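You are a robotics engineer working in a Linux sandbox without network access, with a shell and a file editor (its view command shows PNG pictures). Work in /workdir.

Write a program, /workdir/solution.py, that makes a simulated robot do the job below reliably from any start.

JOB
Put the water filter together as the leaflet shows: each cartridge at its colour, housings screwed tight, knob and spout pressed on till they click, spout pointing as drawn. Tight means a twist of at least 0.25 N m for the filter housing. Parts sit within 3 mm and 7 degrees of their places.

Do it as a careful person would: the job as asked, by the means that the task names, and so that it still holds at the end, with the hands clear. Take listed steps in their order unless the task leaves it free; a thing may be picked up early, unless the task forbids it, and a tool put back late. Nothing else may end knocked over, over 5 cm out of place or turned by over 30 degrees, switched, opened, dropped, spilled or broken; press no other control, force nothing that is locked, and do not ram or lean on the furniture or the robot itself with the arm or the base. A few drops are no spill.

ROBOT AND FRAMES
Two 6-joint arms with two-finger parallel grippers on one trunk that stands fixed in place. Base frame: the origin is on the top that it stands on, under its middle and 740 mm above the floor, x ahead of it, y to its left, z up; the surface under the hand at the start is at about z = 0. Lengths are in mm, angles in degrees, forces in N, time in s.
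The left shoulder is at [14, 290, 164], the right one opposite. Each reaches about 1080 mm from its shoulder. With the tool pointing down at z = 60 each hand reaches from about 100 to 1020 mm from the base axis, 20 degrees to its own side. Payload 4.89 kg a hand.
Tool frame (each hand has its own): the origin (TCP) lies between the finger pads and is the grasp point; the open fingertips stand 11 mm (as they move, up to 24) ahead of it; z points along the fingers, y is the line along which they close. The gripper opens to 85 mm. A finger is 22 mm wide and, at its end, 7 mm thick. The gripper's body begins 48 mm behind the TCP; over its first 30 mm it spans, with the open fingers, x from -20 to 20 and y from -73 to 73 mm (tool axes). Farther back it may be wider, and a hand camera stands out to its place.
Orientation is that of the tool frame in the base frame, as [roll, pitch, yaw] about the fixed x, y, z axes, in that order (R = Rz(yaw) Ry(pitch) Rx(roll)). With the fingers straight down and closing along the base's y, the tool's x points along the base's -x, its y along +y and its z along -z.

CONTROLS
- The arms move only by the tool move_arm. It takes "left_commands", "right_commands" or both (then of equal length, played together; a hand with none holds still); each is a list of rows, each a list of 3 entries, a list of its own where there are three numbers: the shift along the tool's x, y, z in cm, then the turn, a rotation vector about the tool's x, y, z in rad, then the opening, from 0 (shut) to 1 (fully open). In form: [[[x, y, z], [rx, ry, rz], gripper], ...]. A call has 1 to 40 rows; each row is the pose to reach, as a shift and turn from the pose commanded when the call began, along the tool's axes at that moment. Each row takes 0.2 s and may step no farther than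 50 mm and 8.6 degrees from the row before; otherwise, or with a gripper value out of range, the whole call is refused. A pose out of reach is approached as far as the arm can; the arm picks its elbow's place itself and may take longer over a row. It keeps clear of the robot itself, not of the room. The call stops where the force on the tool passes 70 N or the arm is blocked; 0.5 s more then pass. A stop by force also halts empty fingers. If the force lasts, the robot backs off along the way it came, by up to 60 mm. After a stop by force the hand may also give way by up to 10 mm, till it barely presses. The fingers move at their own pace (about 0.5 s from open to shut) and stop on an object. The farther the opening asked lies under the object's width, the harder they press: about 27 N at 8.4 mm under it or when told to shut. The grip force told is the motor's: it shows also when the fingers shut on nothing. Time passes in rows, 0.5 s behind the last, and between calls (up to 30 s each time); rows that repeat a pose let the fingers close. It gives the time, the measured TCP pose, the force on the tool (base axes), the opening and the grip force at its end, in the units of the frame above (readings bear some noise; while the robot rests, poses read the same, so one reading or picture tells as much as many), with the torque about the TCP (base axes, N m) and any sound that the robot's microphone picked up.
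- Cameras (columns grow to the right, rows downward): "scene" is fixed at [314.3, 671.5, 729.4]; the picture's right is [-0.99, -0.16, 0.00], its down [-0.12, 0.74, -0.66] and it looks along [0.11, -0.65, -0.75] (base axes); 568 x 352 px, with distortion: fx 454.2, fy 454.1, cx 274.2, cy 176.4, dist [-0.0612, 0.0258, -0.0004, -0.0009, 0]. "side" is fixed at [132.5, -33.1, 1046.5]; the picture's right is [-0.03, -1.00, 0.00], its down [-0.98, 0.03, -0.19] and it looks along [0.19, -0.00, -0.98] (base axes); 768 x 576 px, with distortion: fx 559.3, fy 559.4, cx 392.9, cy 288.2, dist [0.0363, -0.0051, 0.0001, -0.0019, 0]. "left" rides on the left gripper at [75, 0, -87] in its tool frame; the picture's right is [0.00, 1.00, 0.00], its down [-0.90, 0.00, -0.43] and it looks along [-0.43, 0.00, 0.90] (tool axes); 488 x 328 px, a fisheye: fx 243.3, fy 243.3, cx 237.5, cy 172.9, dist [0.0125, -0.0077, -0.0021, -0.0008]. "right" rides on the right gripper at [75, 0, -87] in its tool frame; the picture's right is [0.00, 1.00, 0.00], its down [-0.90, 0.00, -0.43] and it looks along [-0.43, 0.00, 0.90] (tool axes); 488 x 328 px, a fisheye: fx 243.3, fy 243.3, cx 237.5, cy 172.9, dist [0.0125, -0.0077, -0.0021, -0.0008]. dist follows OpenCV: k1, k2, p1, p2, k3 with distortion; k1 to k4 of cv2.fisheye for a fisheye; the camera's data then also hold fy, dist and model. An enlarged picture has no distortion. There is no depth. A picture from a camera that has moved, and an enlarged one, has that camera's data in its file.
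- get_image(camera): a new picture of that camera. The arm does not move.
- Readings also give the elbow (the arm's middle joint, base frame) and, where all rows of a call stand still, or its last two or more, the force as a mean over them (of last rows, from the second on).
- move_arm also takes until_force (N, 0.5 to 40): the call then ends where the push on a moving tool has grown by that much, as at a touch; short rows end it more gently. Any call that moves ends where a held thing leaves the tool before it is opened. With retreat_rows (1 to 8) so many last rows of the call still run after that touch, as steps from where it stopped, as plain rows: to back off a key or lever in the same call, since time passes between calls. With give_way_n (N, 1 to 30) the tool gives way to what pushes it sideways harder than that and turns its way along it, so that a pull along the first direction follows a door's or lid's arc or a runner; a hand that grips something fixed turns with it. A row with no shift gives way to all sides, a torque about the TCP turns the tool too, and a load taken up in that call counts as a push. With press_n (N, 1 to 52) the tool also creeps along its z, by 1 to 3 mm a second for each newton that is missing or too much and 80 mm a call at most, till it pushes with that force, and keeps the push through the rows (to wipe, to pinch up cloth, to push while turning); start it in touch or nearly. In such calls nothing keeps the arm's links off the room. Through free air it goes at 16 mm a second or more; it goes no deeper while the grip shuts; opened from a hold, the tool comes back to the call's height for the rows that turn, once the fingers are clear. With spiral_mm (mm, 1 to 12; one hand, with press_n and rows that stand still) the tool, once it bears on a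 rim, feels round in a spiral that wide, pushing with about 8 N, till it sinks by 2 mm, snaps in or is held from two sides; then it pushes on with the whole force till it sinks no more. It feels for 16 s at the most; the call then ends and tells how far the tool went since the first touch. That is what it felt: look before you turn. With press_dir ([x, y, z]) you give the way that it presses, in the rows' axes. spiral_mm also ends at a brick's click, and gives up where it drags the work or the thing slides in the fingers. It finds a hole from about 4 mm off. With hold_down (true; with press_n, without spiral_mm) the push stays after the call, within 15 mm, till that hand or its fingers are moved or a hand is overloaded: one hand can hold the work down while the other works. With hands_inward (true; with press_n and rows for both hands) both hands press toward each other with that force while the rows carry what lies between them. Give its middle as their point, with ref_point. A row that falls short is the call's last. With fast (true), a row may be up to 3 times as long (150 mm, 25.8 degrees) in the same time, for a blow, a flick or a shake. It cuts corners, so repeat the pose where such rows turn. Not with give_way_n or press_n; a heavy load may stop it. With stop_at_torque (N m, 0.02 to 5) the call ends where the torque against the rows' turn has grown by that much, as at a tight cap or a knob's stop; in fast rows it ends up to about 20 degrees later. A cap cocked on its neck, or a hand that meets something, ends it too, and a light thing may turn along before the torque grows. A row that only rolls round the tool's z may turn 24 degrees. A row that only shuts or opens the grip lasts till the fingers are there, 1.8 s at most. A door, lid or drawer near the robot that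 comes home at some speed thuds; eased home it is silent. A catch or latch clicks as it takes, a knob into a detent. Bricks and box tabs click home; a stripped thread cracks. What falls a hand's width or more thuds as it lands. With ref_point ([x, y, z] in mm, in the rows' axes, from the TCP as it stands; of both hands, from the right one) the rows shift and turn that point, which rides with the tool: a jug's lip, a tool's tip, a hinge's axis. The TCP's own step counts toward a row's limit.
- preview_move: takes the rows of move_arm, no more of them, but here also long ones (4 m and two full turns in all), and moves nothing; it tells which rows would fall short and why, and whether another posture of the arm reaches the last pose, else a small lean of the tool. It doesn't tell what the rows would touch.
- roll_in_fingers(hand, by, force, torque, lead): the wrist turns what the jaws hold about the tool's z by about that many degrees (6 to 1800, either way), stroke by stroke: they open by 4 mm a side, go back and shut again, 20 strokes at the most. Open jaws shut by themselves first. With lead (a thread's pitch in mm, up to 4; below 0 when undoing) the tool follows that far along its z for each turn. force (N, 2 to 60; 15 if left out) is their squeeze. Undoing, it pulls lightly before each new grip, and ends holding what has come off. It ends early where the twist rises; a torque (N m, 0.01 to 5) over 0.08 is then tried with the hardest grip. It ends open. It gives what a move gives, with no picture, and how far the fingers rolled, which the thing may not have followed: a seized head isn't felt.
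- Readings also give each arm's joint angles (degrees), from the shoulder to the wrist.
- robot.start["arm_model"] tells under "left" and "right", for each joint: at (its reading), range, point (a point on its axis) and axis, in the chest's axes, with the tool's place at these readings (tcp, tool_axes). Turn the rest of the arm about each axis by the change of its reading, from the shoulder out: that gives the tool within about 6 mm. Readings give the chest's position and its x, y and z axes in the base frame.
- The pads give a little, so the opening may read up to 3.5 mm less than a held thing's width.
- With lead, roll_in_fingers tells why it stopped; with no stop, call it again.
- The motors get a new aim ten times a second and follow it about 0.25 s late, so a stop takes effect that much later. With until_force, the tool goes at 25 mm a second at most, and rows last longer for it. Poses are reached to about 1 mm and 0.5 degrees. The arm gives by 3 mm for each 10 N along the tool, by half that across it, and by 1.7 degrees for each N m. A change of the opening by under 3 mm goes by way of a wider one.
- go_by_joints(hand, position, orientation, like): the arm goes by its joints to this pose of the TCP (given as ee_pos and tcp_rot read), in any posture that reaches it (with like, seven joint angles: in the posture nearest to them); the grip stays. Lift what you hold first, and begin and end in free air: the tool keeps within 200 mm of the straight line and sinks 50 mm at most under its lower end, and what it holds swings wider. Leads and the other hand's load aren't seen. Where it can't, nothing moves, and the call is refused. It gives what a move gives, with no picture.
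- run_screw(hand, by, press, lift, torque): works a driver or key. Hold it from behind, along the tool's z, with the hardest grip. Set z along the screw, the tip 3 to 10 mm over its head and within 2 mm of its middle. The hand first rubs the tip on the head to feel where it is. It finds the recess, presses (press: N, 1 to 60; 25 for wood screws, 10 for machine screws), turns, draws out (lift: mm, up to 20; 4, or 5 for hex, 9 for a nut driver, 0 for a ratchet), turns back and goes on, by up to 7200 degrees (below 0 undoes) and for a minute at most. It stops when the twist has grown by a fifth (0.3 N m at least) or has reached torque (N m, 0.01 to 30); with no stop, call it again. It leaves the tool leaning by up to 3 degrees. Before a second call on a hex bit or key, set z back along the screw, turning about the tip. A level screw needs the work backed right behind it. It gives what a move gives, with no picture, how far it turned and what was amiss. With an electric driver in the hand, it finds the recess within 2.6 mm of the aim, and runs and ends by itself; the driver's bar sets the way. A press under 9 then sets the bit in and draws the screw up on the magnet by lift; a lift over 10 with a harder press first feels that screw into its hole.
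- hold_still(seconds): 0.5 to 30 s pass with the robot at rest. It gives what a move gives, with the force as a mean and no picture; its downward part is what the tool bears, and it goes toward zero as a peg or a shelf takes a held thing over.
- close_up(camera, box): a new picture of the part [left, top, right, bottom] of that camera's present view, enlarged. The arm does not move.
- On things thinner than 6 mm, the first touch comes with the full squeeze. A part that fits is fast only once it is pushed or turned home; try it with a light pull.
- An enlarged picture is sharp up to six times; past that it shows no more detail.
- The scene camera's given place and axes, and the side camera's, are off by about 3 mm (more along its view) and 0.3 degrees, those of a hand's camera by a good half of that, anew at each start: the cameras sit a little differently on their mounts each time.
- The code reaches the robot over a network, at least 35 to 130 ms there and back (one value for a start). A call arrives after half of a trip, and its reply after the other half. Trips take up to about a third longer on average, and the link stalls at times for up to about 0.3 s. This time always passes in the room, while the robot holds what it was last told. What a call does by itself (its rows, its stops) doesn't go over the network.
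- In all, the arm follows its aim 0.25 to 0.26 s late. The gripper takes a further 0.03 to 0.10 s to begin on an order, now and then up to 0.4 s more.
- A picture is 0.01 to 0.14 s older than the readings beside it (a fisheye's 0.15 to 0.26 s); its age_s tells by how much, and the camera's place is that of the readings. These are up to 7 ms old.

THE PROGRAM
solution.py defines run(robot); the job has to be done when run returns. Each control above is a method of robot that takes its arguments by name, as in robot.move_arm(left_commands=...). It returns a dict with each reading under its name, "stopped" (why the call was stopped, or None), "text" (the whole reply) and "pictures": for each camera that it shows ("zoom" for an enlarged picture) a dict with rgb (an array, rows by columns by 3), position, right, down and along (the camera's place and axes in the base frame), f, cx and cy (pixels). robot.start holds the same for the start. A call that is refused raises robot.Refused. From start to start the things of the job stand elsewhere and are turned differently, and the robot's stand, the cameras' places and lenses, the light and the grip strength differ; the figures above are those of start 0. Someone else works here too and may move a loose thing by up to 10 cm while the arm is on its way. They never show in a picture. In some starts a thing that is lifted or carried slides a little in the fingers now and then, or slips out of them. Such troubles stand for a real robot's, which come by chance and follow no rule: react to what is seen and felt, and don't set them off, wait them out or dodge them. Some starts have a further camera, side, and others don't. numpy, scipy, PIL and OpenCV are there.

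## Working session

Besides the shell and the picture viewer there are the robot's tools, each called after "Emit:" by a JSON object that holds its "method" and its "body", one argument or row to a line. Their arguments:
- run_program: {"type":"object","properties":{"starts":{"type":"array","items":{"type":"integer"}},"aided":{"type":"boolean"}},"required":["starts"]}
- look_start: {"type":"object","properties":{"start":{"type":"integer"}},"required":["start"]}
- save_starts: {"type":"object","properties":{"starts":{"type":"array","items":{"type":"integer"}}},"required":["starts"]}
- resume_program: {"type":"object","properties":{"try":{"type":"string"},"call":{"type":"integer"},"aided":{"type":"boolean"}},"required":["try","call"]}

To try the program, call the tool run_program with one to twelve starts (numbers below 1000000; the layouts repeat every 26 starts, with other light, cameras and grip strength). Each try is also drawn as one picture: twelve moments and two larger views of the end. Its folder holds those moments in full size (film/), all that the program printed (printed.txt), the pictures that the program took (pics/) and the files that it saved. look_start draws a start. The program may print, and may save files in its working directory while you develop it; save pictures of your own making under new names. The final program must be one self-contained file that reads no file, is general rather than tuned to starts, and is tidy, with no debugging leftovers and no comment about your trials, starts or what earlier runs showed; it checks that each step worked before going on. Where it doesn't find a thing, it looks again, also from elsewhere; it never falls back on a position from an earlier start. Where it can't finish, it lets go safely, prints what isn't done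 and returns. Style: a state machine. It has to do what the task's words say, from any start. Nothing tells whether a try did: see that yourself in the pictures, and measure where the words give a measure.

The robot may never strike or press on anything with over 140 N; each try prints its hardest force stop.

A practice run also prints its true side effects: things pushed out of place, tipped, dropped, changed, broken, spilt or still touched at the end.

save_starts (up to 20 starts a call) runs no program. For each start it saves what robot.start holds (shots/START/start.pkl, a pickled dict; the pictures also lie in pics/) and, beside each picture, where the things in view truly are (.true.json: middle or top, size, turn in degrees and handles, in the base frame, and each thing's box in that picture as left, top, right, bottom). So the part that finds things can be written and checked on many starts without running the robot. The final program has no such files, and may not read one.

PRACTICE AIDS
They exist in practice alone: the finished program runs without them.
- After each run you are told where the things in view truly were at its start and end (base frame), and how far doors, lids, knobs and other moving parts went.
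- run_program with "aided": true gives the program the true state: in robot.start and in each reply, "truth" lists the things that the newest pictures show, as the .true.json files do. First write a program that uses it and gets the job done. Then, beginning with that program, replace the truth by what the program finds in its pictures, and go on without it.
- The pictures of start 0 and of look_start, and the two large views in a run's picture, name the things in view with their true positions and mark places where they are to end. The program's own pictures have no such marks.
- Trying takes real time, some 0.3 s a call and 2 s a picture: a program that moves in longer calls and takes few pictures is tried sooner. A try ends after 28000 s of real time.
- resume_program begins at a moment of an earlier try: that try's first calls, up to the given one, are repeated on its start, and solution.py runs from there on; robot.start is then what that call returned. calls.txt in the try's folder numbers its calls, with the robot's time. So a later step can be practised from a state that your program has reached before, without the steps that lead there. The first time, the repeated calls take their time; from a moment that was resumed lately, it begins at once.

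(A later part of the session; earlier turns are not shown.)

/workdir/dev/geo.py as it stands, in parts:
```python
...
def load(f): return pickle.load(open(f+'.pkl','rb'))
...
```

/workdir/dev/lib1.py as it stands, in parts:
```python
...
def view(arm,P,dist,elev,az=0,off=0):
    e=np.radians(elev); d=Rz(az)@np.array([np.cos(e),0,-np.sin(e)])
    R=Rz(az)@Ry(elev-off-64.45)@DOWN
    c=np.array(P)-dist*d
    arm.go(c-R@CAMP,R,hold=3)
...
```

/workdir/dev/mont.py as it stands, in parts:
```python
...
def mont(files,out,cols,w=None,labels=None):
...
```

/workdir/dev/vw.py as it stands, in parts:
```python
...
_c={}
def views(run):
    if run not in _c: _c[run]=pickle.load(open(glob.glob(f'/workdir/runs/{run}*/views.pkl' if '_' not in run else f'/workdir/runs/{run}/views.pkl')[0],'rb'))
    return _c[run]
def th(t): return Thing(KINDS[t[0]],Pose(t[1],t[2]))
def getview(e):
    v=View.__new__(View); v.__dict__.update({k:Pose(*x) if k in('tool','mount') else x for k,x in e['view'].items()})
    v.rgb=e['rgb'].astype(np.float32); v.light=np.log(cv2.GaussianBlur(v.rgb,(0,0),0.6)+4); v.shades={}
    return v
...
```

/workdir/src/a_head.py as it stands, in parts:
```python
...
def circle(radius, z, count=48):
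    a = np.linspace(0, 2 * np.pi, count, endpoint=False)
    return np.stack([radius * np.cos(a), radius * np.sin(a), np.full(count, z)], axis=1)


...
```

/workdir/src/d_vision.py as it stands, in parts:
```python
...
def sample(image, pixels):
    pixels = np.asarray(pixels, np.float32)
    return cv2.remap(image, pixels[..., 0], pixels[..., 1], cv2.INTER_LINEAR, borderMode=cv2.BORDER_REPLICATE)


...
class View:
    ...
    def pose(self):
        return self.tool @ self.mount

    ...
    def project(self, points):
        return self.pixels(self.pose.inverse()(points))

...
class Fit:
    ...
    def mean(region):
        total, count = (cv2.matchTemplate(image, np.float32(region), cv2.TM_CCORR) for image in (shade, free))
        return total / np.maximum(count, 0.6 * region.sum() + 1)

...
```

Emit:
{"method": "run_program", "body": {
  "starts": [15,16,17,18,19,20,21,22,23,24,25,26],
  "aided": true
}}

```text
start 15: the program ran to its end; ended at 459 s after 311 calls; force stops 0; side effects: none; picture: runs/021_start15/film.png
truly, at the start (base frame, mm): filter seal middle [158.0, 151.0, 20.0], turned 83.0 degrees; sediment cartridge middle [307.0, 507.0, 45.0], turned -122.0 degrees; filter seal middle [149.0, 77.0, 20.0], turned 83.0 degrees; carbon cartridge middle [401.0, 351.0, 45.0], turned 36.0 degrees; filter seal middle [140.0, 2.0, 20.0], turned 83.0 degrees; mineral cartridge middle [224.0, 413.0, 45.0], turned -103.0 degrees; filter housing middle [208.0, -211.0, 59.0], turned -96.0 degrees; filter housing middle [322.0, -278.0, 59.0], turned -31.0 degrees; filter housing middle [347.0, -125.0, 59.0], turned 136.0 degrees; filter spout middle [508.0, -210.0, 101.0], turned -88.0 degrees; filter tap knob middle [221.0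, -133.0, 12.0], turned 64.0 degrees; water filter leaflet middle [557.0, 180.0, 133.0], turned -91.0 degrees; spout holder middle [507.0, -181.0, 23.0], turned -113.0 degrees; tall plate hoop middle [406.0, -480.0, 64.0], turned -90.0 degrees; tall plate hoop middle [364.0, -480.0, 64.0], turned -90.0 degrees; tall plate hoop middle [322.0, -480.0, 64.0], turned -90.0 degrees
truly, at the end (base frame, mm): filter seal middle [158.0, 151.0, 20.0], turned 83.0 degrees; sediment cartridge middle [18.0, 326.0, 17.0], turned 68.0 degrees; filter seal middle [149.0, 77.0, 20.0], turned 83.0 degrees; carbon cartridge middle [401.0, 351.0, 45.0], turned 36.0 degrees; filter seal middle [140.0, 2.0, 20.0], turned 83.0 degrees; mineral cartridge middle [224.0, 413.0, 45.0], turned -103.0 degrees; filter housing middle [208.0, -211.0, 59.0], turned -96.0 degrees; filter housing middle [322.0, -278.0, 59.0], turned -31.0 degrees; filter housing middle [347.0, -125.0, 59.0], turned 136.0 degrees; filter spout middle [508.0, -210.0, 101.0], turned -88.0 degrees; filter tap knob middle [221.0, -133.0, 12.0], turned 64.0 degrees
plan CK
DROP yellow cartridge [301. 510.  48.]
carry: dropped on purpose
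inspect: the left arm did not get to its goal: out of reach
carry: the yellow cartridge slipped out of the fingers
choose: no hand can reach the yellow cartridge
choose: no hand can reach the yellow cartridge
choose: no hand can reach the yellow cartridge
choose: no hand can reach the yellow cartridge
choose: no hand can reach the yellow cartridge
choose: no hand can reach the yellow cartridge
choose: no hand can reach the yellow cartridge
choose: no hand can reach the yellow cartridge
choose: no hand can reach the yellow cartridge
Not done: the yellow cartridge at (-120, 0) on the base.
Not done: the black cartridge at (-35, 0) on the base.
Not done: the green cartridge at (50, 0) on the base.
Not done: the knob at (138, -28) on the base.
t 458.8 real 693 calls 311

start 16: the program ran to its end; ended at 520 s after 325 calls; force stops 0; side effects: none; picture: runs/021_start16/film.png
truly, at the start (base frame, mm): filter seal middle [132.0, 214.0, 20.0], turned 110.0 degrees; sediment cartridge middle [331.0, 383.0, 45.0], turned 134.0 degrees; filter seal middle [158.0, 144.0, 20.0], turned 110.0 degrees; carbon cartridge middle [305.0, 304.0, 45.0], turned -119.0 degrees; filter seal middle [184.0, 73.0, 20.0], turned 110.0 degrees; mineral cartridge middle [253.0, 382.0, 45.0], turned 87.0 degrees; filter housing middle [85.0, -162.0, 59.0], turned 158.0 degrees; filter housing middle [164.0, -262.0, 59.0], turned 53.0 degrees; filter housing middle [185.0, -141.0, 59.0], turned 125.0 degrees; filter spout middle [458.0, -159.0, 101.0], turned -83.0 degrees; filter tap knob middle [197.0, -57.0, 12.0], turned 56.0 degrees; water filter leaflet middle [518.0, 181.0, 133.0], turned -84.0 degrees; spout holder middle [454.0, -130.0, 23.0], turned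 -108.0 degrees; water filter base middle [313.0, 80.0, 32.0], turned -90.0 degrees; tall plate hoop middle [406.0, -530.0, 64.0], turned -90.0 degrees; tall plate hoop middle [364.0, -530.0, 64.0], turned -90.0 degrees
truly, at the end (base frame, mm): filter seal middle [311.0, 113.0, 44.0], turned -7.0 degrees; sediment cartridge middle [331.0, 383.0, 45.0], turned 134.0 degrees; filter seal middle [259.0, 179.0, 33.0], turned 146.0 degrees; carbon cartridge middle [305.0, 304.0, 45.0], turned -119.0 degrees; filter seal middle [304.0, 200.0, 35.0], turned 41.0 degrees; mineral cartridge middle [253.0, 382.0, 45.0], turned 87.0 degrees; filter housing middle [85.0, -162.0, 59.0], turned 158.0 degrees; filter housing middle [164.0, -262.0, 59.0], turned 53.0 degrees; filter housing middle [185.0, -141.0, 59.0], turned 125.0 degrees; filter spout middle [458.0, -159.0, 101.0], turned -83.0 degrees; filter tap knob middle [197.0, -57.0, 12.0], turned 56.0 degrees
plan SP
DROP seal [271. 178. 113.]
carry: dropped on purpose
insert: the seal does not find its seat
insert: the seal does not find its seat
DROP seal [311. 114. 103.]
carry: dropped on purpose
inspect: no camera gets a close view of the seal
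choose: no hand can reach the seal
inspect: no camera gets a close view of the seal
choose: no hand can reach the seal
inspect: the left arm did not get to its goal: out of reach
inspect: no camera gets a close view of the seal
choose: no hand can reach the seal
inspect: the left arm did not get to its goal: out of reach
inspect: no camera gets a close view of the seal
choose: no hand can reach the seal
inspect: the left arm did not get to its goal: out of reach
inspect: no camera gets a close view of the seal
Not done: the seal at (-35, 0) on the base.
Not done: the seal at (50, 0) on the base.
Not done: the spout at (138, 24) on the base.
t 520.1 real 857 calls 325

start 17: the program ran to its end; ended at 564 s after 219 calls; force stops 0; side effects: none; picture: runs/021_start17/film.png
truly, at the start (base frame, mm): filter seal middle [146.0, 119.0, 20.0], turned 117.0 degrees; sediment cartridge middle [339.0, 352.0, 45.0], turned 95.0 degrees; filter seal middle [180.0, 52.0, 20.0], turned 117.0 degrees; carbon cartridge middle [444.0, 362.0, 45.0], turned 69.0 degrees; filter seal middle [214.0, -15.0, 20.0], turned 117.0 degrees; mineral cartridge middle [178.0, 241.0, 45.0], turned -74.0 degrees; filter housing middle [185.0, -207.0, 59.0], turned -89.0 degrees; filter housing middle [307.0, -306.0, 59.0], turned -20.0 degrees; filter housing middle [401.0, -180.0, 59.0], turned -167.0 degrees; filter spout middle [545.0, -235.0, 101.0], turned -80.0 degrees; filter tap knob middle [197.0, -118.0, 12.0], turned -18.0 degrees; water filter leaflet middle [607.0, 160.0, 133.0], turned -90.0 degrees; tall plate hoop middle [456.0, -530.0, 64.0], turned -90.0 degrees; tall plate hoop middle [414.0, -530.0, 64.0], turned -90.0 degrees; tall plate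 hoop middle [372.0, -530.0, 64.0], turned -90.0 degrees; water filter base middle [363.0, 80.0, 32.0], turned -90.0 degrees
truly, at the end (base frame, mm): filter seal middle [146.0, 119.0, 20.0], turned 117.0 degrees; sediment cartridge middle [339.0, 352.0, 45.0], turned 95.0 degrees; filter seal middle [180.0, 52.0, 20.0], turned 117.0 degrees; carbon cartridge middle [444.0, 362.0, 45.0], turned 69.0 degrees; filter seal middle [214.0, -15.0, 20.0], turned 117.0 degrees; mineral cartridge middle [178.0, 241.0, 45.0], turned -74.0 degrees; filter housing middle [355.0, 201.0, 94.0], turned -108.0 degrees; filter housing middle [354.0, 116.0, 94.0], turned -155.0 degrees; filter housing middle [353.0, 31.0, 94.0], turned -25.0 degrees; filter spout middle [547.0, -236.0, 101.0], turned -80.0 degrees; filter tap knob middle [197.0, -118.0, 12.0], turned -18.0 degrees
plan H
DROP housing [ 200. -226.   50.]
carry: dropped on purpose
DROP housing [ 303. -334.   52.]
carry: dropped on purpose
DROP housing [ 418. -106.   78.]
carry: dropped on purpose
The water filter is assembled.
t 564.3 real 795 calls 219

start 18: the program ran to its end; ended at 315 s after 228 calls; force stops 0; side effects: none; picture: runs/021_start18/film.png
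truly, at the start (base frame, mm): filter seal middle [210.0, 159.0, 20.0], turned 102.0 degrees; sediment cartridge middle [286.0, 337.0, 45.0], turned 21.0 degrees; filter seal middle [226.0, 86.0, 20.0], turned 102.0 degrees; carbon cartridge middle [436.0, 324.0, 45.0], turned -54.0 degrees; filter seal middle [241.0, 12.0, 20.0], turned 102.0 degrees; mineral cartridge middle [192.0, 363.0, 45.0], turned -47.0 degrees; filter housing middle [153.0, -172.0, 59.0], turned 42.0 degrees; filter housing middle [334.0, -280.0, 59.0], turned 167.0 degrees; filter housing middle [312.0, -180.0, 59.0], turned 55.0 degrees; filter spout middle [445.0, -268.0, 101.0], turned -60.0 degrees; filter tap knob middle [74.0, 24.0, 12.0], turned -71.0 degrees; water filter leaflet middle [615.0, 19.0, 133.0], turned -92.0 degrees; spout holder middle [431.0, -242.0, 23.0], turned -85.0 degrees; water filter base middle [363.0, 80.0, 32.0], turned -90.0 degrees; tall plate hoop middle [456.0, -530.0, 64.0], turned -90.0 degrees; tall plate hoop middle [414.0, -530.0, 64.0], turned -90.0 degrees
truly, at the end (base frame, mm): filter seal middle [210.0, 159.0, 20.0], turned 102.0 degrees; sediment cartridge middle [356.0, 200.0, 92.0], turned -137.0 degrees; filter seal middle [226.0, 86.0, 20.0], turned 102.0 degrees; carbon cartridge middle [356.0, 115.0, 92.0], turned -6.0 degrees; filter seal middle [241.0, 12.0, 20.0], turned 102.0 degrees; mineral cartridge middle [356.0, 30.0, 92.0], turned 172.0 degrees; filter housing middle [153.0, -172.0, 59.0], turned 42.0 degrees; filter housing middle [334.0, -280.0, 59.0], turned 167.0 degrees; filter housing middle [312.0, -180.0, 59.0], turned 55.0 degrees; filter spout middle [445.0, -268.0, 101.0], turned -60.0 degrees; filter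 tap knob middle [74.0, 24.0, 12.0], turned -71.0 degrees
plan C
DROP yellow cartridge [307. 297.  65.]
carry: dropped on purpose
DROP black cartridge [379. 170. 158.]
carry: dropped on purpose
DROP green cartridge [208. 371.  49.]
carry: dropped on purpose
The water filter is assembled.
t 315.1 real 472 calls 228

start 19: the program ran to its end; ended at 522 s after 313 calls; force stops 0; side effects: wf knob on the floor; picture: runs/021_start19/film.png
truly, at the start (base frame, mm): filter seal middle [232.0, 135.0, 20.0], turned 93.0 degrees; sediment cartridge middle [307.0, 421.0, 45.0], turned 29.0 degrees; filter seal middle [236.0, 60.0, 20.0], turned 93.0 degrees; carbon cartridge middle [583.0, 330.0, 45.0], turned 77.0 degrees; filter seal middle [241.0, -15.0, 20.0], turned 93.0 degrees; mineral cartridge middle [310.0, 313.0, 45.0], turned -97.0 degrees; filter housing middle [114.0, -57.0, 59.0], turned 94.0 degrees; filter housing middle [269.0, -247.0, 59.0], turned 19.0 degrees; filter housing middle [301.0, -138.0, 59.0], turned 97.0 degrees; filter spout middle [451.0, -284.0, 101.0], turned -73.0 degrees; filter tap knob middle [123.0, 137.0, 12.0], turned -147.0 degrees; water filter leaflet middle [556.0, 54.0, 133.0], turned -92.0 degrees; spout holder middle [443.0, -256.0, 23.0], turned -98.0 degrees; water filter base middle [363.0, 80.0, 32.0], turned -90.0 degrees; tall plate hoop middle [456.0, -530.0, 64.0], turned -90.0 degrees; tall plate hoop middle [414.0, -530.0, 64.0], turned -90.0 degrees
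truly, at the end (base frame, mm): filter seal middle [232.0, 135.0, 20.0], turned 93.0 degrees; sediment cartridge middle [307.0, 421.0, 45.0], turned 29.0 degrees; filter seal middle [236.0, 60.0, 20.0], turned 93.0 degrees; carbon cartridge middle [583.0, 330.0, 45.0], turned 77.0 degrees; filter seal middle [241.0, -15.0, 20.0], turned 93.0 degrees; mineral cartridge middle [310.0, 313.0, 45.0], turned -97.0 degrees; filter housing middle [114.0, -57.0, 59.0], turned 94.0 degrees; filter housing middle [269.0, -247.0, 59.0], turned 19.0 degrees; filter housing middle [301.0, -138.0, 59.0], turned 97.0 degrees; filter spout middle [451.0, -284.0, 101.0], turned -73.0 degrees; filter tap knob middle [-354.0, -982.0, -727.0], turned -137.0 degrees
plan KP
DROP knob [117. 138.  49.]
carry: dropped on purpose
grasp: the fingers met something on their way to the knob
survey: the left arm finds no way to its resting place
carry: there is no way to take the knob along
carry: there is no way to take the knob along
recover: the knob slipped out of the fingers
inspect: the knob is not where it seemed to be
inspect: the knob is not where it seemed to be
inspect: the knob is not where it seemed to be
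choose: no knob is to be seen
inspect: the knob is not where it seemed to be
inspect: the knob is not where it seemed to be
Not done: the knob at (138, -28) on the base.
Not done: the spout at (138, 24) on the base.
t 521.8 real 884 calls 313

start 20: the program ran to its end; ended at 712 s after 476 calls; force stops 0; side effects: none; picture: runs/021_start20/film.png
truly, at the start (base frame, mm): filter seal middle [282.0, 294.0, 20.0], turned 78.0 degrees; sediment cartridge middle [327.0, 555.0, 45.0], turned -16.0 degrees; filter seal middle [266.0, 221.0, 20.0], turned 78.0 degrees; carbon cartridge middle [432.0, 431.0, 45.0], turned -87.0 degrees; filter seal middle [250.0, 147.0, 20.0], turned 78.0 degrees; mineral cartridge middle [314.0, 439.0, 45.0], turned -115.0 degrees; filter housing middle [306.0, -63.0, 59.0], turned 134.0 degrees; filter housing middle [298.0, -187.0, 59.0], turned 27.0 degrees; filter housing middle [444.0, -93.0, 59.0], turned 60.0 degrees; filter spout middle [601.0, -131.0, 101.0], turned -79.0 degrees; filter tap knob middle [293.0, 67.0, 12.0], turned -5.0 degrees; spout holder middle [595.0, -103.0, 23.0], turned -104.0 degrees; water filter base middle [413.0, 180.0, 32.0], turned -90.0 degrees; water filter leaflet middle [669.0, 200.0, 133.0], turned -90.0 degrees; seal board middle [266.0, 221.0, 9.0], turned -102.0 degrees
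truly, at the end (base frame, mm): filter seal middle [282.0, 294.0, 20.0], turned 78.0 degrees; sediment cartridge middle [130.0, 485.0, 17.0], turned 29.0 degrees; filter seal middle [266.0, 221.0, 20.0], turned 78.0 degrees; carbon cartridge middle [432.0, 431.0, 45.0], turned -87.0 degrees; filter seal middle [250.0, 147.0, 20.0], turned 78.0 degrees; mineral cartridge middle [314.0, 438.0, 45.0], turned -115.0 degrees; filter housing middle [306.0, -63.0, 59.0], turned 134.0 degrees; filter housing middle [298.0, -187.0, 59.0], turned 27.0 degrees; filter housing middle [444.0, -93.0, 59.0], turned 60.0 degrees; filter spout middle [601.0, -131.0, 101.0], turned -79.0 degrees; filter tap knob middle [293.0, 67.0, 12.0], turned -5.0 degrees
plan C
DROP yellow cartridge [326. 553.  89.]
carry: dropped on purpose
carry: the yellow cartridge slipped out of the fingers
grasp: the yellow cartridge slipped out of the fingers
carry: the yellow cartridge slipped out of the fingers
choose: no hand can reach the yellow cartridge
choose: no hand can reach the yellow cartridge
choose: no hand can reach the yellow cartridge
Not done: the yellow cartridge at (-120, 0) on the base.
Not done: the black cartridge at (-35, 0) on the base.
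Not done: the green cartridge at (50, 0) on the base.
t 712.1 real 977 calls 476

start 21: the program ran to its end; ended at 479 s after 325 calls; force stops 0; side effects: none; picture: runs/021_start21/film.png
truly, at the start (base frame, mm): filter seal middle [180.0, 241.0, 20.0], turned 81.0 degrees; sediment cartridge middle [232.0, 433.0, 45.0], turned 13.0 degrees; filter seal middle [169.0, 167.0, 20.0], turned 81.0 degrees; carbon cartridge middle [431.0, 393.0, 45.0], turned 137.0 degrees; filter seal middle [157.0, 92.0, 20.0], turned 81.0 degrees; mineral cartridge middle [369.0, 311.0, 45.0], turned -32.0 degrees; filter housing middle [111.0, -162.0, 59.0], turned 49.0 degrees; filter housing middle [304.0, -267.0, 59.0], turned 78.0 degrees; filter housing middle [315.0, -161.0, 59.0], turned 77.0 degrees; filter spout middle [477.0, -215.0, 101.0], turned -68.0 degrees; filter tap knob middle [78.0, 59.0, 12.0], turned -43.0 degrees; water filter leaflet middle [537.0, 103.0, 133.0], turned -85.0 degrees; spout holder middle [466.0, -188.0, 23.0], turned -93.0 degrees; water filter base middle [313.0, 80.0, 32.0], turned -90.0 degrees
truly, at the end (base frame, mm): filter seal middle [180.0, 241.0, 20.0], turned 81.0 degrees; sediment cartridge middle [305.0, 200.0, 92.0], turned -63.0 degrees; filter seal middle [169.0, 167.0, 20.0], turned 81.0 degrees; carbon cartridge middle [305.0, 116.0, 92.0], turned -84.0 degrees; filter seal middle [157.0, 92.0, 20.0], turned 81.0 degrees; mineral cartridge middle [306.0, 30.0, 92.0], turned -32.0 degrees; filter housing middle [111.0, -162.0, 59.0], turned 49.0 degrees; filter housing middle [304.0, -267.0, 59.0], turned 78.0 degrees; filter housing middle [315.0, -161.0, 59.0], turned 77.0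 degrees; filter spout middle [477.0, -215.0, 101.0], turned -68.0 degrees; filter tap knob middle [78.0, 59.0, 12.0], turned -43.0 degrees
plan C
DROP yellow cartridge [241. 454.  52.]
carry: dropped on purpose
DROP black cartridge [420. 412.  51.]
carry: dropped on purpose
DROP green cartridge [399. 213. 114.]
carry: dropped on purpose
inspect: no camera gets a close view of the green cartridge
choose: no hand can reach the green cartridge
inspect: no camera gets a close view of the green cartridge
choose: no hand can reach the green cartridge
inspect: no camera gets a close view of the green cartridge
choose: no hand can reach the green cartridge
inspect: no camera gets a close view of the green cartridge
choose: no hand can reach the green cartridge
The water filter is assembled.
t 479.2 real 694 calls 325

start 22: the program ran to its end; ended at 662 s after 388 calls; force stops 0; side effects: none; picture: runs/021_start22/film.png
truly, at the start (base frame, mm): filter seal middle [273.0, 250.0, 20.0], turned 67.0 degrees; sediment cartridge middle [570.0, 481.0, 45.0], turned 176.0 degrees; filter seal middle [244.0, 182.0, 20.0], turned 67.0 degrees; carbon cartridge middle [433.0, 436.0, 45.0], turned 121.0 degrees; filter seal middle [214.0, 113.0, 20.0], turned 67.0 degrees; mineral cartridge middle [318.0, 402.0, 45.0], turned -136.0 degrees; filter housing middle [314.0, -124.0, 59.0], turned -27.0 degrees; filter housing middle [236.0, -243.0, 59.0], turned 30.0 degrees; filter housing middle [281.0, -40.0, 59.0], turned 90.0 degrees; filter spout middle [454.0, -217.0, 101.0], turned -59.0 degrees; filter tap knob middle [320.0, 28.0, 12.0], turned -94.0 degrees; spout holder middle [439.0, -192.0, 23.0], turned -84.0 degrees; water filter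 leaflet middle [662.0, 141.0, 133.0], turned -93.0 degrees; water filter base middle [413.0, 130.0, 32.0], turned -90.0 degrees; seal board middle [244.0, 182.0, 9.0], turned -113.0 degrees; tall plate hoop middle [506.0, -480.0, 64.0], turned -90.0 degrees
truly, at the end (base frame, mm): filter seal middle [404.0, 250.0, 33.0], turned -171.0 degrees; sediment cartridge middle [570.0, 481.0, 45.0], turned 176.0 degrees; filter seal middle [405.0, 165.0, 33.0], turned -172.0 degrees; carbon cartridge middle [389.0, 463.0, 18.0], turned 51.0 degrees; filter seal middle [405.0, 80.0, 33.0], turned 102.0 degrees; mineral cartridge middle [318.0, 402.0, 45.0], turned -136.0 degrees; filter housing middle [314.0, -124.0, 59.0], turned -27.0 degrees; filter housing middle [236.0, -243.0, 59.0], turned 30.0 degrees; filter housing middle [281.0, -40.0, 59.0], turned 90.0 degrees; filter spout middle [422.0, -47.0, 46.0], turned -44.0 degrees; filter tap knob middle [320.0, 28.0, 12.0], turned -94.0 degrees
plan SP
DROP seal [271. 247.  67.]
carry: dropped on purpose
DROP seal [247. 184.  66.]
carry: dropped on purpose
DROP seal [291.  95.  78.]
carry: dropped on purpose
DROP spout [430.  13.  77.]
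carry: dropped on purpose
grasp: the fingers did not close on the spout
grasp: the fingers did not close on the spout
aim: the spout is not where it was seen
inspect: the spout is not where it seemed to be
inspect: the spout is not where it seemed to be
inspect: the spout is not where it seemed to be
grasp: the fingers did not close on the spout
inspect: the spout is not where it seemed to be
inspect: the spout is not where it seemed to be
aim: the spout is not where it was seen
Not done: the spout at (138, 24) on the base.
t 661.8 real 1061 calls 388

start 23: the program ran to its end; ended at 710 s after 383 calls; force stops 0; side effects: none; picture: runs/021_start23/film.png
truly, at the start (base frame, mm): filter seal middle [238.0, 219.0, 20.0], turned 71.0 degrees; sediment cartridge middle [282.0, 321.0, 45.0], turned -89.0 degrees; filter seal middle [213.0, 148.0, 20.0], turned 71.0 degrees; carbon cartridge middle [457.0, 325.0, 45.0], turned 60.0 degrees; filter seal middle [189.0, 77.0, 20.0], turned 71.0 degrees; mineral cartridge middle [370.0, 313.0, 45.0], turned -87.0 degrees; filter housing middle [240.0, -159.0, 59.0], turned -158.0 degrees; filter housing middle [236.0, -293.0, 59.0], turned -16.0 degrees; filter housing middle [374.0, -154.0, 59.0], turned -90.0 degrees; filter spout middle [549.0, -250.0, 101.0], turned -70.0 degrees; filter tap knob middle [136.0, -30.0, 12.0], turned -100.0 degrees; spout holder middle [540.0, -223.0, 23.0], turned -95.0 degrees; water filter leaflet middle [616.0, 101.0, 133.0], turned -89.0 degrees; water filter base middle [363.0, 80.0, 32.0], turned -90.0 degrees; tall plate hoop middle [456.0, -530.0, 64.0], turned -90.0 degrees
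truly, at the end (base frame, mm): filter seal middle [355.0, 199.0, 33.0], turned -180.0 degrees; sediment cartridge middle [282.0, 321.0, 45.0], turned -89.0 degrees; filter seal middle [355.0, 29.0, 33.0], turned 128.0 degrees; carbon cartridge middle [457.0, 325.0, 45.0], turned 60.0 degrees; filter seal middle [355.0, 115.0, 33.0], turned -6.0 degrees; mineral cartridge middle [370.0, 313.0, 45.0], turned -87.0 degrees; filter housing middle [240.0, -159.0, 59.0], turned -158.0 degrees; filter housing middle [236.0, -293.0, 59.0], turned -16.0 degrees; filter housing middle [374.0, -155.0, 59.0], turned -90.0 degrees; filter spout middle [364.0, -74.0, 25.0], turned -48.0 degrees; filter tap knob middle [136.0, -30.0, 12.0], turned -100.0 degrees
plan SP
DROP seal [238. 221.  66.]
carry: dropped on purpose
DROP seal [294. 128. 104.]
carry: dropped on purpose
DROP seal [279. 117.  66.]
carry: dropped on purpose
DROP spout [398. -34.  79.]
carry: dropped on purpose
aim: the spout is not where it was seen
inspect: the spout is not where it seemed to be
aim: the spout is not where it was seen
aim: the spout is not where it was seen
aim: the spout is not where it was seen
inspect: the spout is not where it seemed to be
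inspect: the spout is not where it seemed to be
inspect: the spout is not where it seemed to be
aim: the spout is not where it was seen
inspect: the spout is not where it seemed to be
Not done: the spout at (138, 24) on the base.
t 710.2 real 1137 calls 383

start 24: the program ran to its end; ended at 521 s after 332 calls; force stops 0; side effects: none; picture: runs/021_start24/film.png
truly, at the start (base frame, mm): filter seal middle [225.0, 344.0, 20.0], turned 81.0 degrees; sediment cartridge middle [404.0, 465.0, 45.0], turned -134.0 degrees; filter seal middle [213.0, 270.0, 20.0], turned 81.0 degrees; carbon cartridge middle [397.0, 398.0, 45.0], turned 154.0 degrees; filter seal middle [201.0, 196.0, 20.0], turned 81.0 degrees; mineral cartridge middle [209.0, 428.0, 45.0], turned 4.0 degrees; filter housing middle [119.0, -81.0, 59.0], turned 109.0 degrees; filter housing middle [365.0, -147.0, 59.0], turned 96.0 degrees; filter housing middle [297.0, -46.0, 59.0], turned 85.0 degrees; filter spout middle [528.0, -114.0, 101.0], turned -67.0 degrees; filter tap knob middle [208.0, 116.0, 12.0], turned -151.0 degrees; spout holder middle [516.0, -87.0, 23.0], turned -92.0 degrees; water filter leaflet middle [608.0, 231.0, 133.0], turned -91.0 degrees; water filter base middle [363.0, 180.0, 32.0], turned -90.0 degrees; seal board middle [213.0, 270.0, 9.0], turned -99.0 degrees
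truly, at the end (base frame, mm): filter seal middle [225.0, 344.0, 20.0], turned 81.0 degrees; sediment cartridge middle [356.0, 300.0, 92.0], turned -120.0 degrees; filter seal middle [213.0, 270.0, 20.0], turned 81.0 degrees; carbon cartridge middle [463.0, 352.0, 17.0], turned -120.0 degrees; filter seal middle [201.0, 196.0, 20.0], turned 81.0 degrees; mineral cartridge middle [206.0, 470.0, 45.0], turned 13.0 degrees; filter housing middle [119.0, -81.0, 59.0], turned 109.0 degrees; filter housing middle [365.0, -147.0, 59.0], turned 96.0 degrees; filter housing middle [297.0, -46.0, 59.0], turned 85.0 degrees; filter spout middle [528.0, -114.0, 101.0], turned -67.0 degrees; filter tap knob middle [208.0, 116.0, 12.0], turned -151.0 degrees
plan C
DROP yellow cartridge [412. 462.  48.]
carry: dropped on purpose
carry: the yellow cartridge slipped out of the fingers
carry: the yellow cartridge slipped out of the fingers
inspect: the left arm did not get to its goal: stopped in row 8 (left hand): the arm was blocked (upper arm on something outside); the commanded pose is now the measured one
grasp: the fingers met something on their way to the yellow cartridge
grasp: the fingers met something on their way to the yellow cartridge
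grasp: the fingers met something on their way to the yellow cartridge
DROP black cartridge [409. 391.  49.]
carry: dropped on purpose
carry: there is no way to take the black cartridge along
carry: there is no way to take the black cartridge along
carry: there is no way to take the black cartridge along
carry: there is no way to take the black cartridge along
carry: there is no way to take the black cartridge along
carry: there is no way to take the black cartridge along
carry: there is no way to take the black cartridge along
carry: there is no way to take the black cartridge along
carry: there is no way to take the black cartridge along
carry: there is no way to take the black cartridge along
carry: there is no way to take the black cartridge along
carry: there is no way to take the black cartridge along
Not done: the black cartridge at (-35, 0) on the base.
Not done: the green cartridge at (50, 0) on the base.
t 520.6 real 738 calls 332

start 25: the program ran to its end; ended at 384 s after 270 calls; force stops 0; side effects: none; picture: runs/021_start25/film.png
truly, at the start (base frame, mm): filter seal middle [129.0, 298.0, 20.0], turned 96.0 degrees; sediment cartridge middle [322.0, 464.0, 45.0], turned 167.0 degrees; filter seal middle [137.0, 223.0, 20.0], turned 96.0 degrees; carbon cartridge middle [413.0, 238.0, 45.0], turned 115.0 degrees; filter seal middle [145.0, 149.0, 20.0], turned 96.0 degrees; mineral cartridge middle [219.0, 398.0, 45.0], turned 64.0 degrees; filter housing middle [4.0, 92.0, 59.0], turned -10.0 degrees; filter housing middle [178.0, -138.0, 59.0], turned -60.0 degrees; filter housing middle [199.0, -3.0, 59.0], turned 118.0 degrees; filter spout middle [286.0, -213.0, 101.0], turned -86.0 degrees; filter tap knob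 middle [127.0, 0.0, 12.0], turned 102.0 degrees; water filter leaflet middle [559.0, 190.0, 133.0], turned -91.0 degrees; water filter base middle [313.0, 180.0, 32.0], turned -90.0 degrees
truly, at the end (base frame, mm): filter seal middle [129.0, 298.0, 20.0], turned 96.0 degrees; sediment cartridge middle [322.0, 464.0, 45.0], turned 167.0 degrees; filter seal middle [137.0, 223.0, 20.0], turned 96.0 degrees; carbon cartridge middle [413.0, 238.0, 45.0], turned 115.0 degrees; filter seal middle [145.0, 149.0, 20.0], turned 96.0 degrees; mineral cartridge middle [219.0, 398.0, 45.0], turned 64.0 degrees; filter housing middle [4.0, 92.0, 59.0], turned -10.0 degrees; filter housing middle [178.0, -139.0, 59.0], turned -60.0 degrees; filter housing middle [221.0, -58.0, 27.0], turned -100.0 degrees; filter spout middle [286.0, -213.0, 101.0], turned -86.0 degrees; filter tap knob middle [150.0, -9.0, 12.0], turned 140.0 degrees
plan KP
DROP knob [159.  -5.  62.]
carry: dropped on purpose
grasp: the fingers met something on their way to the knob
grasp: the fingers met something on their way to the knob
grasp: the fingers met something on their way to the knob
grasp: the fingers met something on their way to the knob
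grasp: the fingers met something on their way to the knob
grasp: the fingers met something on their way to the knob
grasp: the fingers met something on their way to the knob
grasp: the fingers met something on their way to the knob
grasp: the fingers met something on their way to the knob
aim: the knob is not where it was seen
inspect: the knob is not where it seemed to be
inspect: the knob is not where it seemed to be
Not done: the knob at (138, -28) on the base.
Not done: the spout at (138, 24) on the base.
t 383.5 real 602 calls 270

start 26: the program ran to its end; ended at 726 s after 481 calls; force stops 0; side effects: none; picture: runs/021_start26/film.png
truly, at the start (base frame, mm): filter seal middle [230.0, 134.0, 20.0], turned 110.0 degrees; sediment cartridge middle [355.0, 342.0, 45.0], turned 109.0 degrees; filter seal middle [256.0, 64.0, 20.0], turned 110.0 degrees; carbon cartridge middle [513.0, 152.0, 45.0], turned 80.0 degrees; filter seal middle [281.0, -7.0, 20.0], turned 110.0 degrees; mineral cartridge middle [368.0, 237.0, 45.0], turned -97.0 degrees; filter housing middle [257.0, -235.0, 59.0], turned 13.0 degrees; filter housing middle [266.0, -335.0, 59.0], turned -7.0 degrees; filter housing middle [368.0, -203.0, 59.0], turned -31.0 degrees; filter spout middle [448.0, -347.0, 101.0], turned -60.0 degrees; filter tap knob middle [292.0, -147.0, 12.0], turned -73.0 degrees; water filter leaflet middle [661.0, 55.0, 133.0], turned -91.0 degrees; water filter base middle [413.0, 30.0, 32.0], turned -90.0 degrees; spout holder middle [433.0, -322.0, 23.0], turned -85.0 degrees; tall plate hoop middle [506.0, -580.0, 64.0], turned -90.0 degrees; tall plate hoop middle [464.0, -580.0, 64.0], turned -90.0 degrees
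truly, at the end (base frame, mm): filter seal middle [230.0, 134.0, 20.0], turned 110.0 degrees; sediment cartridge middle [406.0, 150.0, 92.0], turned 44.0 degrees; filter seal middle [256.0, 64.0, 20.0], turned 110.0 degrees; carbon cartridge middle [435.0, 384.0, 18.0], turned -90.0 degrees; filter seal middle [281.0, -7.0, 20.0], turned 110.0 degrees; mineral cartridge middle [368.0, 237.0, 45.0], turned -97.0 degrees; filter housing middle [257.0, -235.0, 59.0], turned 13.0 degrees; filter housing middle [266.0, -335.0, 59.0], turned -7.0 degrees; filter housing middle [368.0, -203.0, 59.0], turned -31.0 degrees; filter spout middle [448.0, -347.0, 101.0], turned -60.0 degrees; filter tap knob middle [292.0, -147.0, 12.0], turned -73.0 degrees
plan CK
DROP yellow cartridge [345. 338.  48.]
carry: dropped on purpose
DROP black cartridge [451.  96. 112.]
carry: dropped on purpose
inspect: no camera gets a close view of the black cartridge
inspect: the black cartridge is not where it seemed to be
aim: the black cartridge is not where it was seen
inspect: no camera gets a close view of the black cartridge
Not done: the black cartridge at (-35, 0) on the base.
Not done: the green cartridge at (50, 0) on the base.
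Not done: the knob at (138, -28) on the base.
t 725.5 real 1027 calls 481
```

```bash
cd /workdir; grep -n -A75 "^DROP" runs/021_start15/log.txt | cut -c1-230 | head -100
```

```text
48:DROP yellow cartridge at [301.1 509.8  48.3] row 0 of 9
49-   #49 l3  [307.9, 507.9, 130.8] [178.6, -4.2, -179.9] F [0.2, 0.8, 0.2] Mz 0.02 gap 43.9 head pan, tilt: [14.8, 64.2]
50-!!! carry Setback dropped on purpose
51-RECOVER [7 yellow cartridge sb1] t=67 real=130 #49
52-   #51 l5  [307.0, 507.5, 190.6] [178.5, -4.2, -179.9] F [0.0, -0.8, 0.0] Mz 0.01 gap 43.9 head pan, tilt: [14.8, 64.2]
53-SURVEY [7 yellow cartridge sb1] t=69 real=132 #51
54-   #53 l11  [385.3, 240.4, 431.7] [179.9, -14.9, 179.9] F [-0.1, 0.1, -0.2] Mz -0.02 gap 43.9 head pan, tilt: [14.8, 64.2]
55-   #54 look 15
56-   #56 l11  [110.8, 181.8, 622.9] [-180.0, 0.3, 135.0] F [0.8, -0.6, 0.8] Mz -0.01 gap 43.9 head pan, tilt: [14.8, 64.2]
57-   #58 r10  [384.5, -138.7, 431.2] [180.0, -15.2, -179.9] F [-0.3, 1.1, 0.5] Mz -0.03 gap 85.4 head pan, tilt: [14.8, 64.2]
58-   #59 look 16
59-     scene base [304. 129.   0.]; leaflet [459. 180.   0.]; seal boar [149.  78.   0.]; spout hol [ 508. -182.    0.]; green car [222. 414.   0.]; black car [405. 349.   0.]; knob [ 219. -132.    0.]; yellow ca LYING [266. 514.
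60-CHOOSE [7 yellow cartridge sb1] t=78 real=149 #59
61-INSPECT [7 yellow cartridge sb1] t=78 real=149 #59
62-   #61 r10  [110.1, -177.9, 621.0] [-179.8, 0.1, -135.1] F [0.4, -0.4, 0.3] Mz -0.01 gap 85.4 head pan, tilt: [14.8, 64.2]
63-   #63 l19  [231.7, 505.2, 84.8] [-180.0, -20.0, 119.9] F [-0.5, -0.4, -0.3] Mz 0.0 gap 85.2 left hand out of reach, approached as far as the arm can: row 18 (row 18: the arm would meet the robot's body; short by 5.0 mm and 0.0
64-!!! inspect Setback the left arm did not get to its goal: out of reach
65-RECOVER [7 yellow cartridge sb2] t=87 real=158 #63
66-   #65 l5  [234.3, 504.5, 144.5] [179.9, -20.0, 119.9] F [-1.3, 0.0, -0.4] Mz 0.0 gap 85.2 head pan, tilt: [14.8, 64.2]
67-SURVEY [7 yellow cartridge sb2] t=89 real=159 #65
68-   #67 l12  [386.5, 240.5, 427.9] [-179.7, -14.8, -179.8] F [0.3, 0.1, 0.8] Mz -0.01 gap 85.2 head pan, tilt: [14.8, 64.2]
69-   #68 look 17
70-   #70 l11  [113.7, 178.1, 622.6] [180.0, 0.1, 134.9] F [-0.2, -0.6, 0.7] Mz 0.0 gap 85.2 head pan, tilt: [14.8, 64.2]
71-   #72 r10  [387.4, -142.3, 430.0] [-179.9, -14.9, 179.8] F [0.3, -0.3, 0.6] Mz 0.01 gap 85.4 head pan, tilt: [14.8, 64.2]
72-   #73 look 18
73-     scene base [304. 129.   0.]; leaflet [459. 180.   0.]; seal boar [149.  77.   0.]; spout hol [ 508. -182.    0.]; green car [222. 414.   0.]; black car [405. 349.   0.]; knob [ 219. -132.    0.]; yellow ca LYING [266. 514.
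74-CHOOSE [7 yellow cartridge sb2] t=97 real=173 #73
75-   #75 r22  [193.6, 533.3, 90.7] [165.2, 0.3, 164.9] F [-0.4, 0.7, 0.1] Mz -0.03 gap 53.9 head pan, tilt: [14.8, 64.2]
76-     grasp right UPRIGHT slant 15 cost 193 [193.6 530.3  30.2]
77-AIM [7 yellow cartridge sb2] t=107 real=185 #75
78-   #76 look 19
79-     fit v19 yellow cartridge sup 0.96 ev 75 at [264.8 518.5  18. ] moved [-1.2  4.2  0. ] turned 1.7 err [0.  0.8 0. ] tilt 90.0/90  (1)
80-GRASP [7 yellow cartridge sb2] t=107 real=187 #77
81-   #78 r1  [192.2, 534.2, 78.4] [164.9, 0.1, 166.7] F [-0.9, 0.6, 0.3] Mz 0.0 gap 53.9 head pan, tilt: [14.8, 64.2]
82-   #79 r10 {'until_force': 4} [192.7, 533.0, 29.5] [164.9, 0.1, 166.7] F [0.3, 0.2, -1.0] Mz 0.0 gap 53.9 head pan, tilt: [14.8, 64.2]
83-   #80 r1  [192.6, 532.9, 29.6] [165.0, 0.1, 166.7] F [-0.2, -0.1, -0.3] Mz 0.02 gap 35.0 head pan, tilt: [14.8, 64.2]
84-   #81 r4  [193.0, 531.7, 78.2] [165.0, 0.1, 166.7] F [0.0, -0.1, -1.1] Mz 0.0 gap 35.0 head pan, tilt: [14.8, 64.2]
85-CARRY [7 yellow cartridge sb2] t=113 real=192 #81
86-   #83 r40  [130.0, 189.2, 176.7] [177.1, -81.8, -149.7] F [-0.4, -1.1, 0.4] Mz 0.02 gap 35.0 head pan, tilt: [14.8, 64.2]
87-   #84 r4  [64.5, 213.7, 131.9] [-126.4, -90.0, 156.4] F [-0.5, -0.6, -0.6] Mz -0.04 gap 35.0 head pan, tilt: [14.8, 64.2]
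88-SET_DOWN [7 yellow cartridge sb2] t=125 real=210 #84
89-   #85 r30 {'until_force': 3} [64.8, 214.3, 73.2] [105.6, -90.0, -75.6] F [-0.4, -0.7, 0.6] Mz 0.0 gap 35.0 head pan, tilt: [14.8, 64.2] | stopped in row 28 (right hand): touch
90-   #86 r1  [64.8, 214.4, 73.2] [108.2, -90.0, -78.2] F [-0.1, -0.5, -0.3] Mz 0.01 gap 54.0 head pan, tilt: [14.8, 64.2]
91-   #87 r5  [65.4, 214.4, 134.0] [147.9, -89.9, -118.0] F [0.3, -0.2, -0.7] Mz 0.0 gap 54.0 head pan, tilt: [14.8, 64.2]
92-CHOOSE [7 yellow cartridge sb2.5] t=134 real=220 #87
93-INSPECT [7 yellow cartridge sb2.5] t=134 real=220 #87
94-   #89 r23  [66.5, 186.4, 107.7] [-179.9, -20.0, 119.9] F [0.8, 0.2, 0.1] Mz -0.02 gap 84.7 head pan, tilt: [14.8, 64.2]
95-   #90 look 20
96-   #91 look 21
97-     fit v21 yellow cartridge sup 0.98 ev 106 at [ 54.  208.9   0.9] moved [-0.4  0.4  0.9] turned 0.6 err [0.2 0.7 0.9] tilt 0.3/0  (2)
98-   #92 look 22
99-     fit v22 yellow cartridge sup 0.98 ev 104 at [ 54.5 208.5  90. ] moved [-0.   0.1  0. ] turned 0.0 err [0.5 0.5 0. ] tilt 180.0/0  (1)
100-     hole v22 0.142
101-     parts [ 54. 209.  45.] tilt 180 axis -93
102-CHOOSE [7 yellow cartridge sb2.5] t=140 real=229 #92
103-   #94 r19  [110.6, -179.3, 621.0] [179.8, 0.2, -134.8] F [-0.1, -0.5, -0.9] Mz 0.04 gap 84.7 head pan, tilt: [14.8, 64.2]
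104-   #96 l14  [54.9, 201.7, 140.7] [179.9, -44.9, 102.0] F [0.2, -0.5, 0.3] Mz 0.0 gap 54.4 head pan, tilt: [14.8, 64.2]
105-     grasp left ON_SIDE slant 45 cost 114 [ 55.8 202.2  80.4]
106-AIM [7 yellow cartridge sb2.5] t=150 real=243 #96
107-   #97 look 23
108-     fit v23 yellow cartridge sup 0.96 ev 40 at [ 54.1 208.4  90. ] moved [-0.4 -0.1  0. ] turned 0.0 err [0.1 0.4 0. ] tilt 180.0/0  (1)
109-GRASP [7 yellow cartridge sb2.5] t=150 real=245 #98
110-   #99 l1  [55.4, 201.5, 128.9] [179.9, -44.9, 102.0] F [-0.3, 0.5, 0.3] Mz -0.03 gap 54.4 head pan, tilt: [14.8, 64.2]
111-   #100 l10 {'until_force': 4} [56.8, 201.2, 80.8] [179.9, -45.0, 101.5] F [-0.1, -0.2, 0.1] Mz 0.02 gap 54.4 head pan, tilt: [14.8, 64.2]
112-   #101 l1  [56.7, 201.1, 81.0] [180.0, -45.0, 101.5] F [0.4, 0.4, 0.4] Mz 0.02 gap 35.0 head pan, tilt: [14.8, 64.2]
113-   #102 l4  [58.2, 202.0, 129.2] [180.0, -45.0, 101.5] F [0.1, 0.0, -0.1] Mz -0.02 gap 35.0 head pan, tilt: [14.8, 64.2]
114-CARRY [7 yellow cartridge sb2.5] t=156 real=250 #102
115-   #104 l26  [-56.2, 225.8, 85.4] [180.0, 44.6, 150.0] F [-0.9, -0.1, 0.2] Mz 0.0 gap 35.0 head pan, tilt: [14.8, 64.2]
116-SET_DOWN [7 yellow cartridge sb2.5] t=162 real=258 #104
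117-   #105 l30 {'until_force': 3} [-56.5, 225.2, 26.3] [179.9, 44.7, 150.0] F [0.1, -0.1, -0.9] Mz 0.0 gap 35.0 head pan, tilt: [14.8, 64.2] | stopped in row 28 (left hand): touch
118-   #106 l1  [-56.5, 225.1, 26.4] [179.9, 44.7, 150.0] F [0.0, -0.9, -0.1] Mz 0.03 gap 54.1 head pan, tilt: [14.8, 64.2]
119-   #107 l5  [-56.5, 226.2, 88.4] [180.0, 44.7, 150.0] F [0.5, 0.5, 0.6] Mz 0.02 gap 54.5 head pan, tilt: [14.8, 64.2]
120-CHOOSE [7 yellow cartridge sb3.0] t=171 real=267 #107
121-INSPECT [7 yellow cartridge sb3.0] t=171 real=267 #107
122-   #109 l23  [-46.2, 222.2, 79.4] [174.3, -21.2, -13.1] F [-0.2, 0.2, -0.1] Mz 0.0 gap 85.2 head pan, tilt: [14.8, 64.2]
123-   #110 l4  [-46.8, 219.5, 80.2] [179.9, -20.3, -29.9] F [0.3, 0.4, 0.3] Mz 0.01 gap 85.2 head pan, tilt: [14.8, 64.2]
```

```bash
cd /workdir/dev && export OMP_NUM_THREADS=1 && cat > t5.py <<'EOF'
from vw import *
import os,vw,re
D=[]
for run in sorted(os.path.basename(d) for d in glob.glob('/workdir/runs/%s_start*'%sys.argv[1])):
    L=re.findall(r'hole v(\d+) ([\d.]+)',open(f'/workdir/runs/{run}/log.txt').read())
    if not L: continue
    E=views(run)
    for i,d in L:
        e=E[int(i)]; D.append((run[:3]+'/'+run[9:]+':'+i,float(d),{k:e[k] for k in ('view','rgb')},e['fits'][-1]))
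    vw._c.clear()
pickle.dump(D,open('/workdir/dev/holes_%s.pkl'%sys.argv[1],'wb'))
ims=[];lab=[]
for n,d,e,f in D:
    t=th(f); v=getview(e); r=t.kind.width/2
    steps=np.linspace(-1.4,1.4,140); grid=np.stack(np.meshgrid(steps,steps,[0]),axis=-1)[:,:,0]
    im=sample(v.rgb,v.project(t.pose(r*grid)))[...,::-1]
    im=np.clip(im*min(3,200/np.percentile(im,80)),0,255).astype(np.uint8)
    ims.append(np.ascontiguousarray(im)); lab.append('%s %.2f'%(n[4:],d))
mont(ims,'/tmp/m.png',10,140,lab); print(len(ims))
EOF
python3 t5.py 021
```

```text
63
```

View /tmp/m.png

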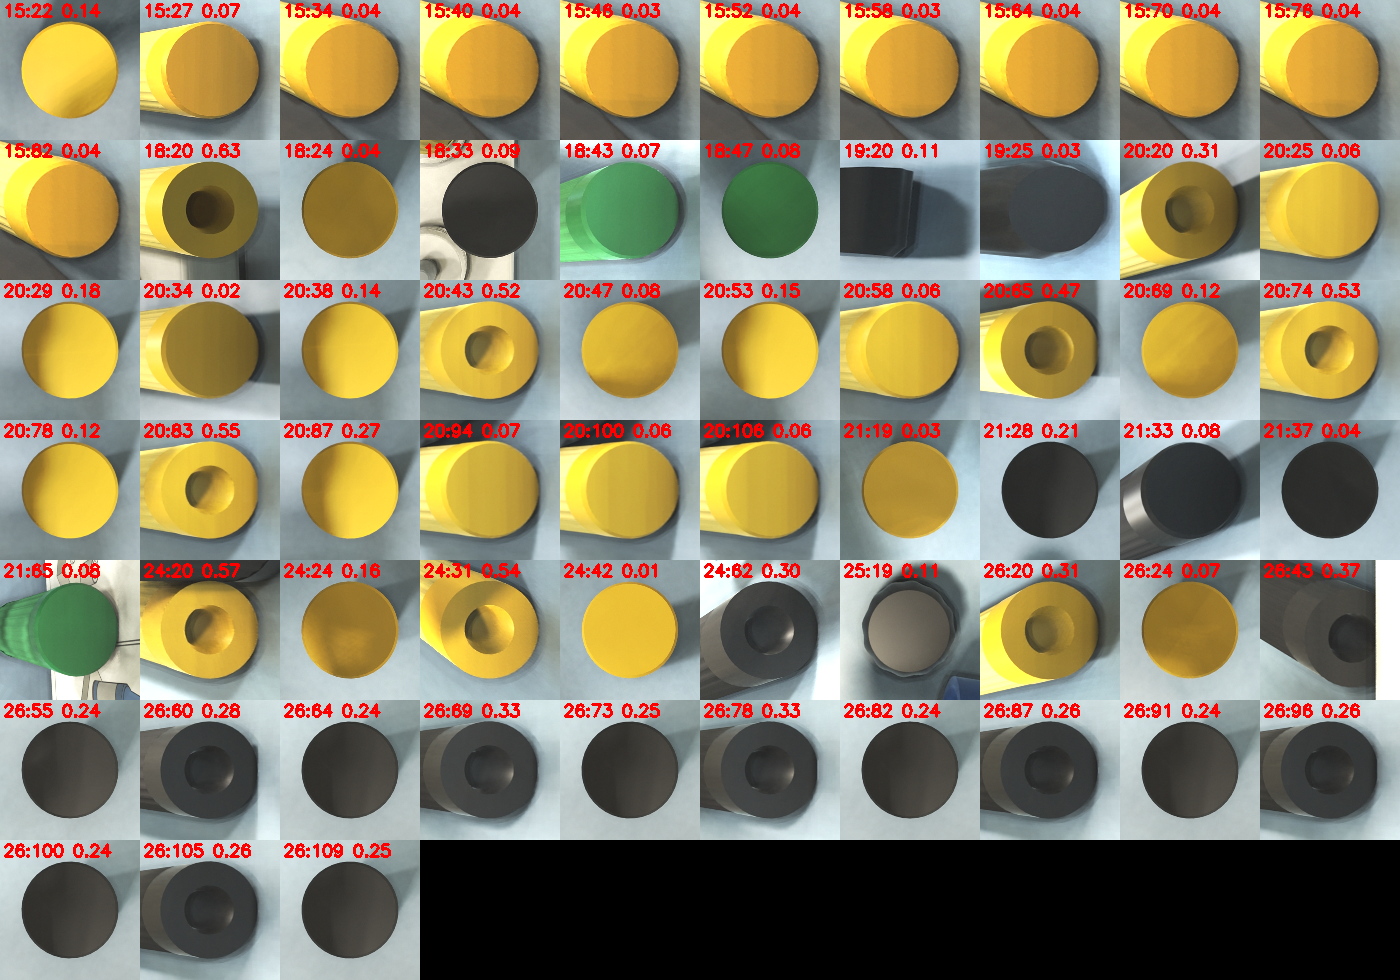

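```bash
cd /workdir/dev && export OMP_NUM_THREADS=1 && cat > t6.py <<'EOF'
from vw import *
D=pickle.load(open('holes_021.pkl','rb'))
H='18:20 20:20 20:43 20:65 20:74 20:83 24:20 24:31 24:62 26:20 26:43 26:60 26:69 26:78 26:87 26:96 26:105'.split()
def ring(view,end,radius):
    rings=np.stack([circle(r*radius,0,36) for r in np.linspace(0.15,0.75,41)],axis=1)
    light=sample(view.light.mean(axis=2),view.project(end(rings)))
    light=gaussian_filter1d(light,1,axis=0,mode='wrap')
    bend=np.abs(gaussian_filter1d(light,1.5,axis=1)-gaussian_filter1d(light,4,axis=1,mode='nearest'))
    return np.percentile(bend[:,8:32].max(axis=1),[25,40,50,60])
out=[]
for n,d,e,f in D:
    t=th(f); v=getview(e); out.append((n[4:] in H,n[4:],ring(v,t.pose,t.kind.width/2)))
np.set_printoptions(precision=3,suppress=True)
for h in (True,False):
    L=sorted([o for o in out if o[0]==h],key=lambda o:o[2][2]*(1 if h else -1))
    for o in L[:8]: print(o)
EOF
python3 t6.py
```

```text
(True, '26:43', array([0.01 , 0.014, 0.016, 0.018]))
(True, '20:20', array([0.026, 0.032, 0.036, 0.052]))
(True, '26:20', array([0.026, 0.038, 0.043, 0.046]))
(True, '26:87', array([0.038, 0.044, 0.047, 0.058]))
(True, '26:105', array([0.037, 0.042, 0.047, 0.053]))
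(True, '26:96', array([0.041, 0.049, 0.05 , 0.055]))
(True, '26:60', array([0.039, 0.053, 0.059, 0.069]))
(True, '26:78', array([0.04 , 0.053, 0.063, 0.07 ]))
(False, '19:20', array([0.01 , 0.015, 0.021, 0.026]))
(False, '26:55', array([0.004, 0.004, 0.005, 0.007]))
(False, '24:24', array([0.002, 0.004, 0.005, 0.007]))
(False, '26:91', array([0.003, 0.004, 0.005, 0.005]))
(False, '26:64', array([0.004, 0.004, 0.004, 0.005]))
(False, '26:82', array([0.003, 0.004, 0.004, 0.005]))
(False, '26:109', array([0.003, 0.004, 0.004, 0.005]))
(False, '26:73', array([0.003, 0.004, 0.004, 0.005]))
```

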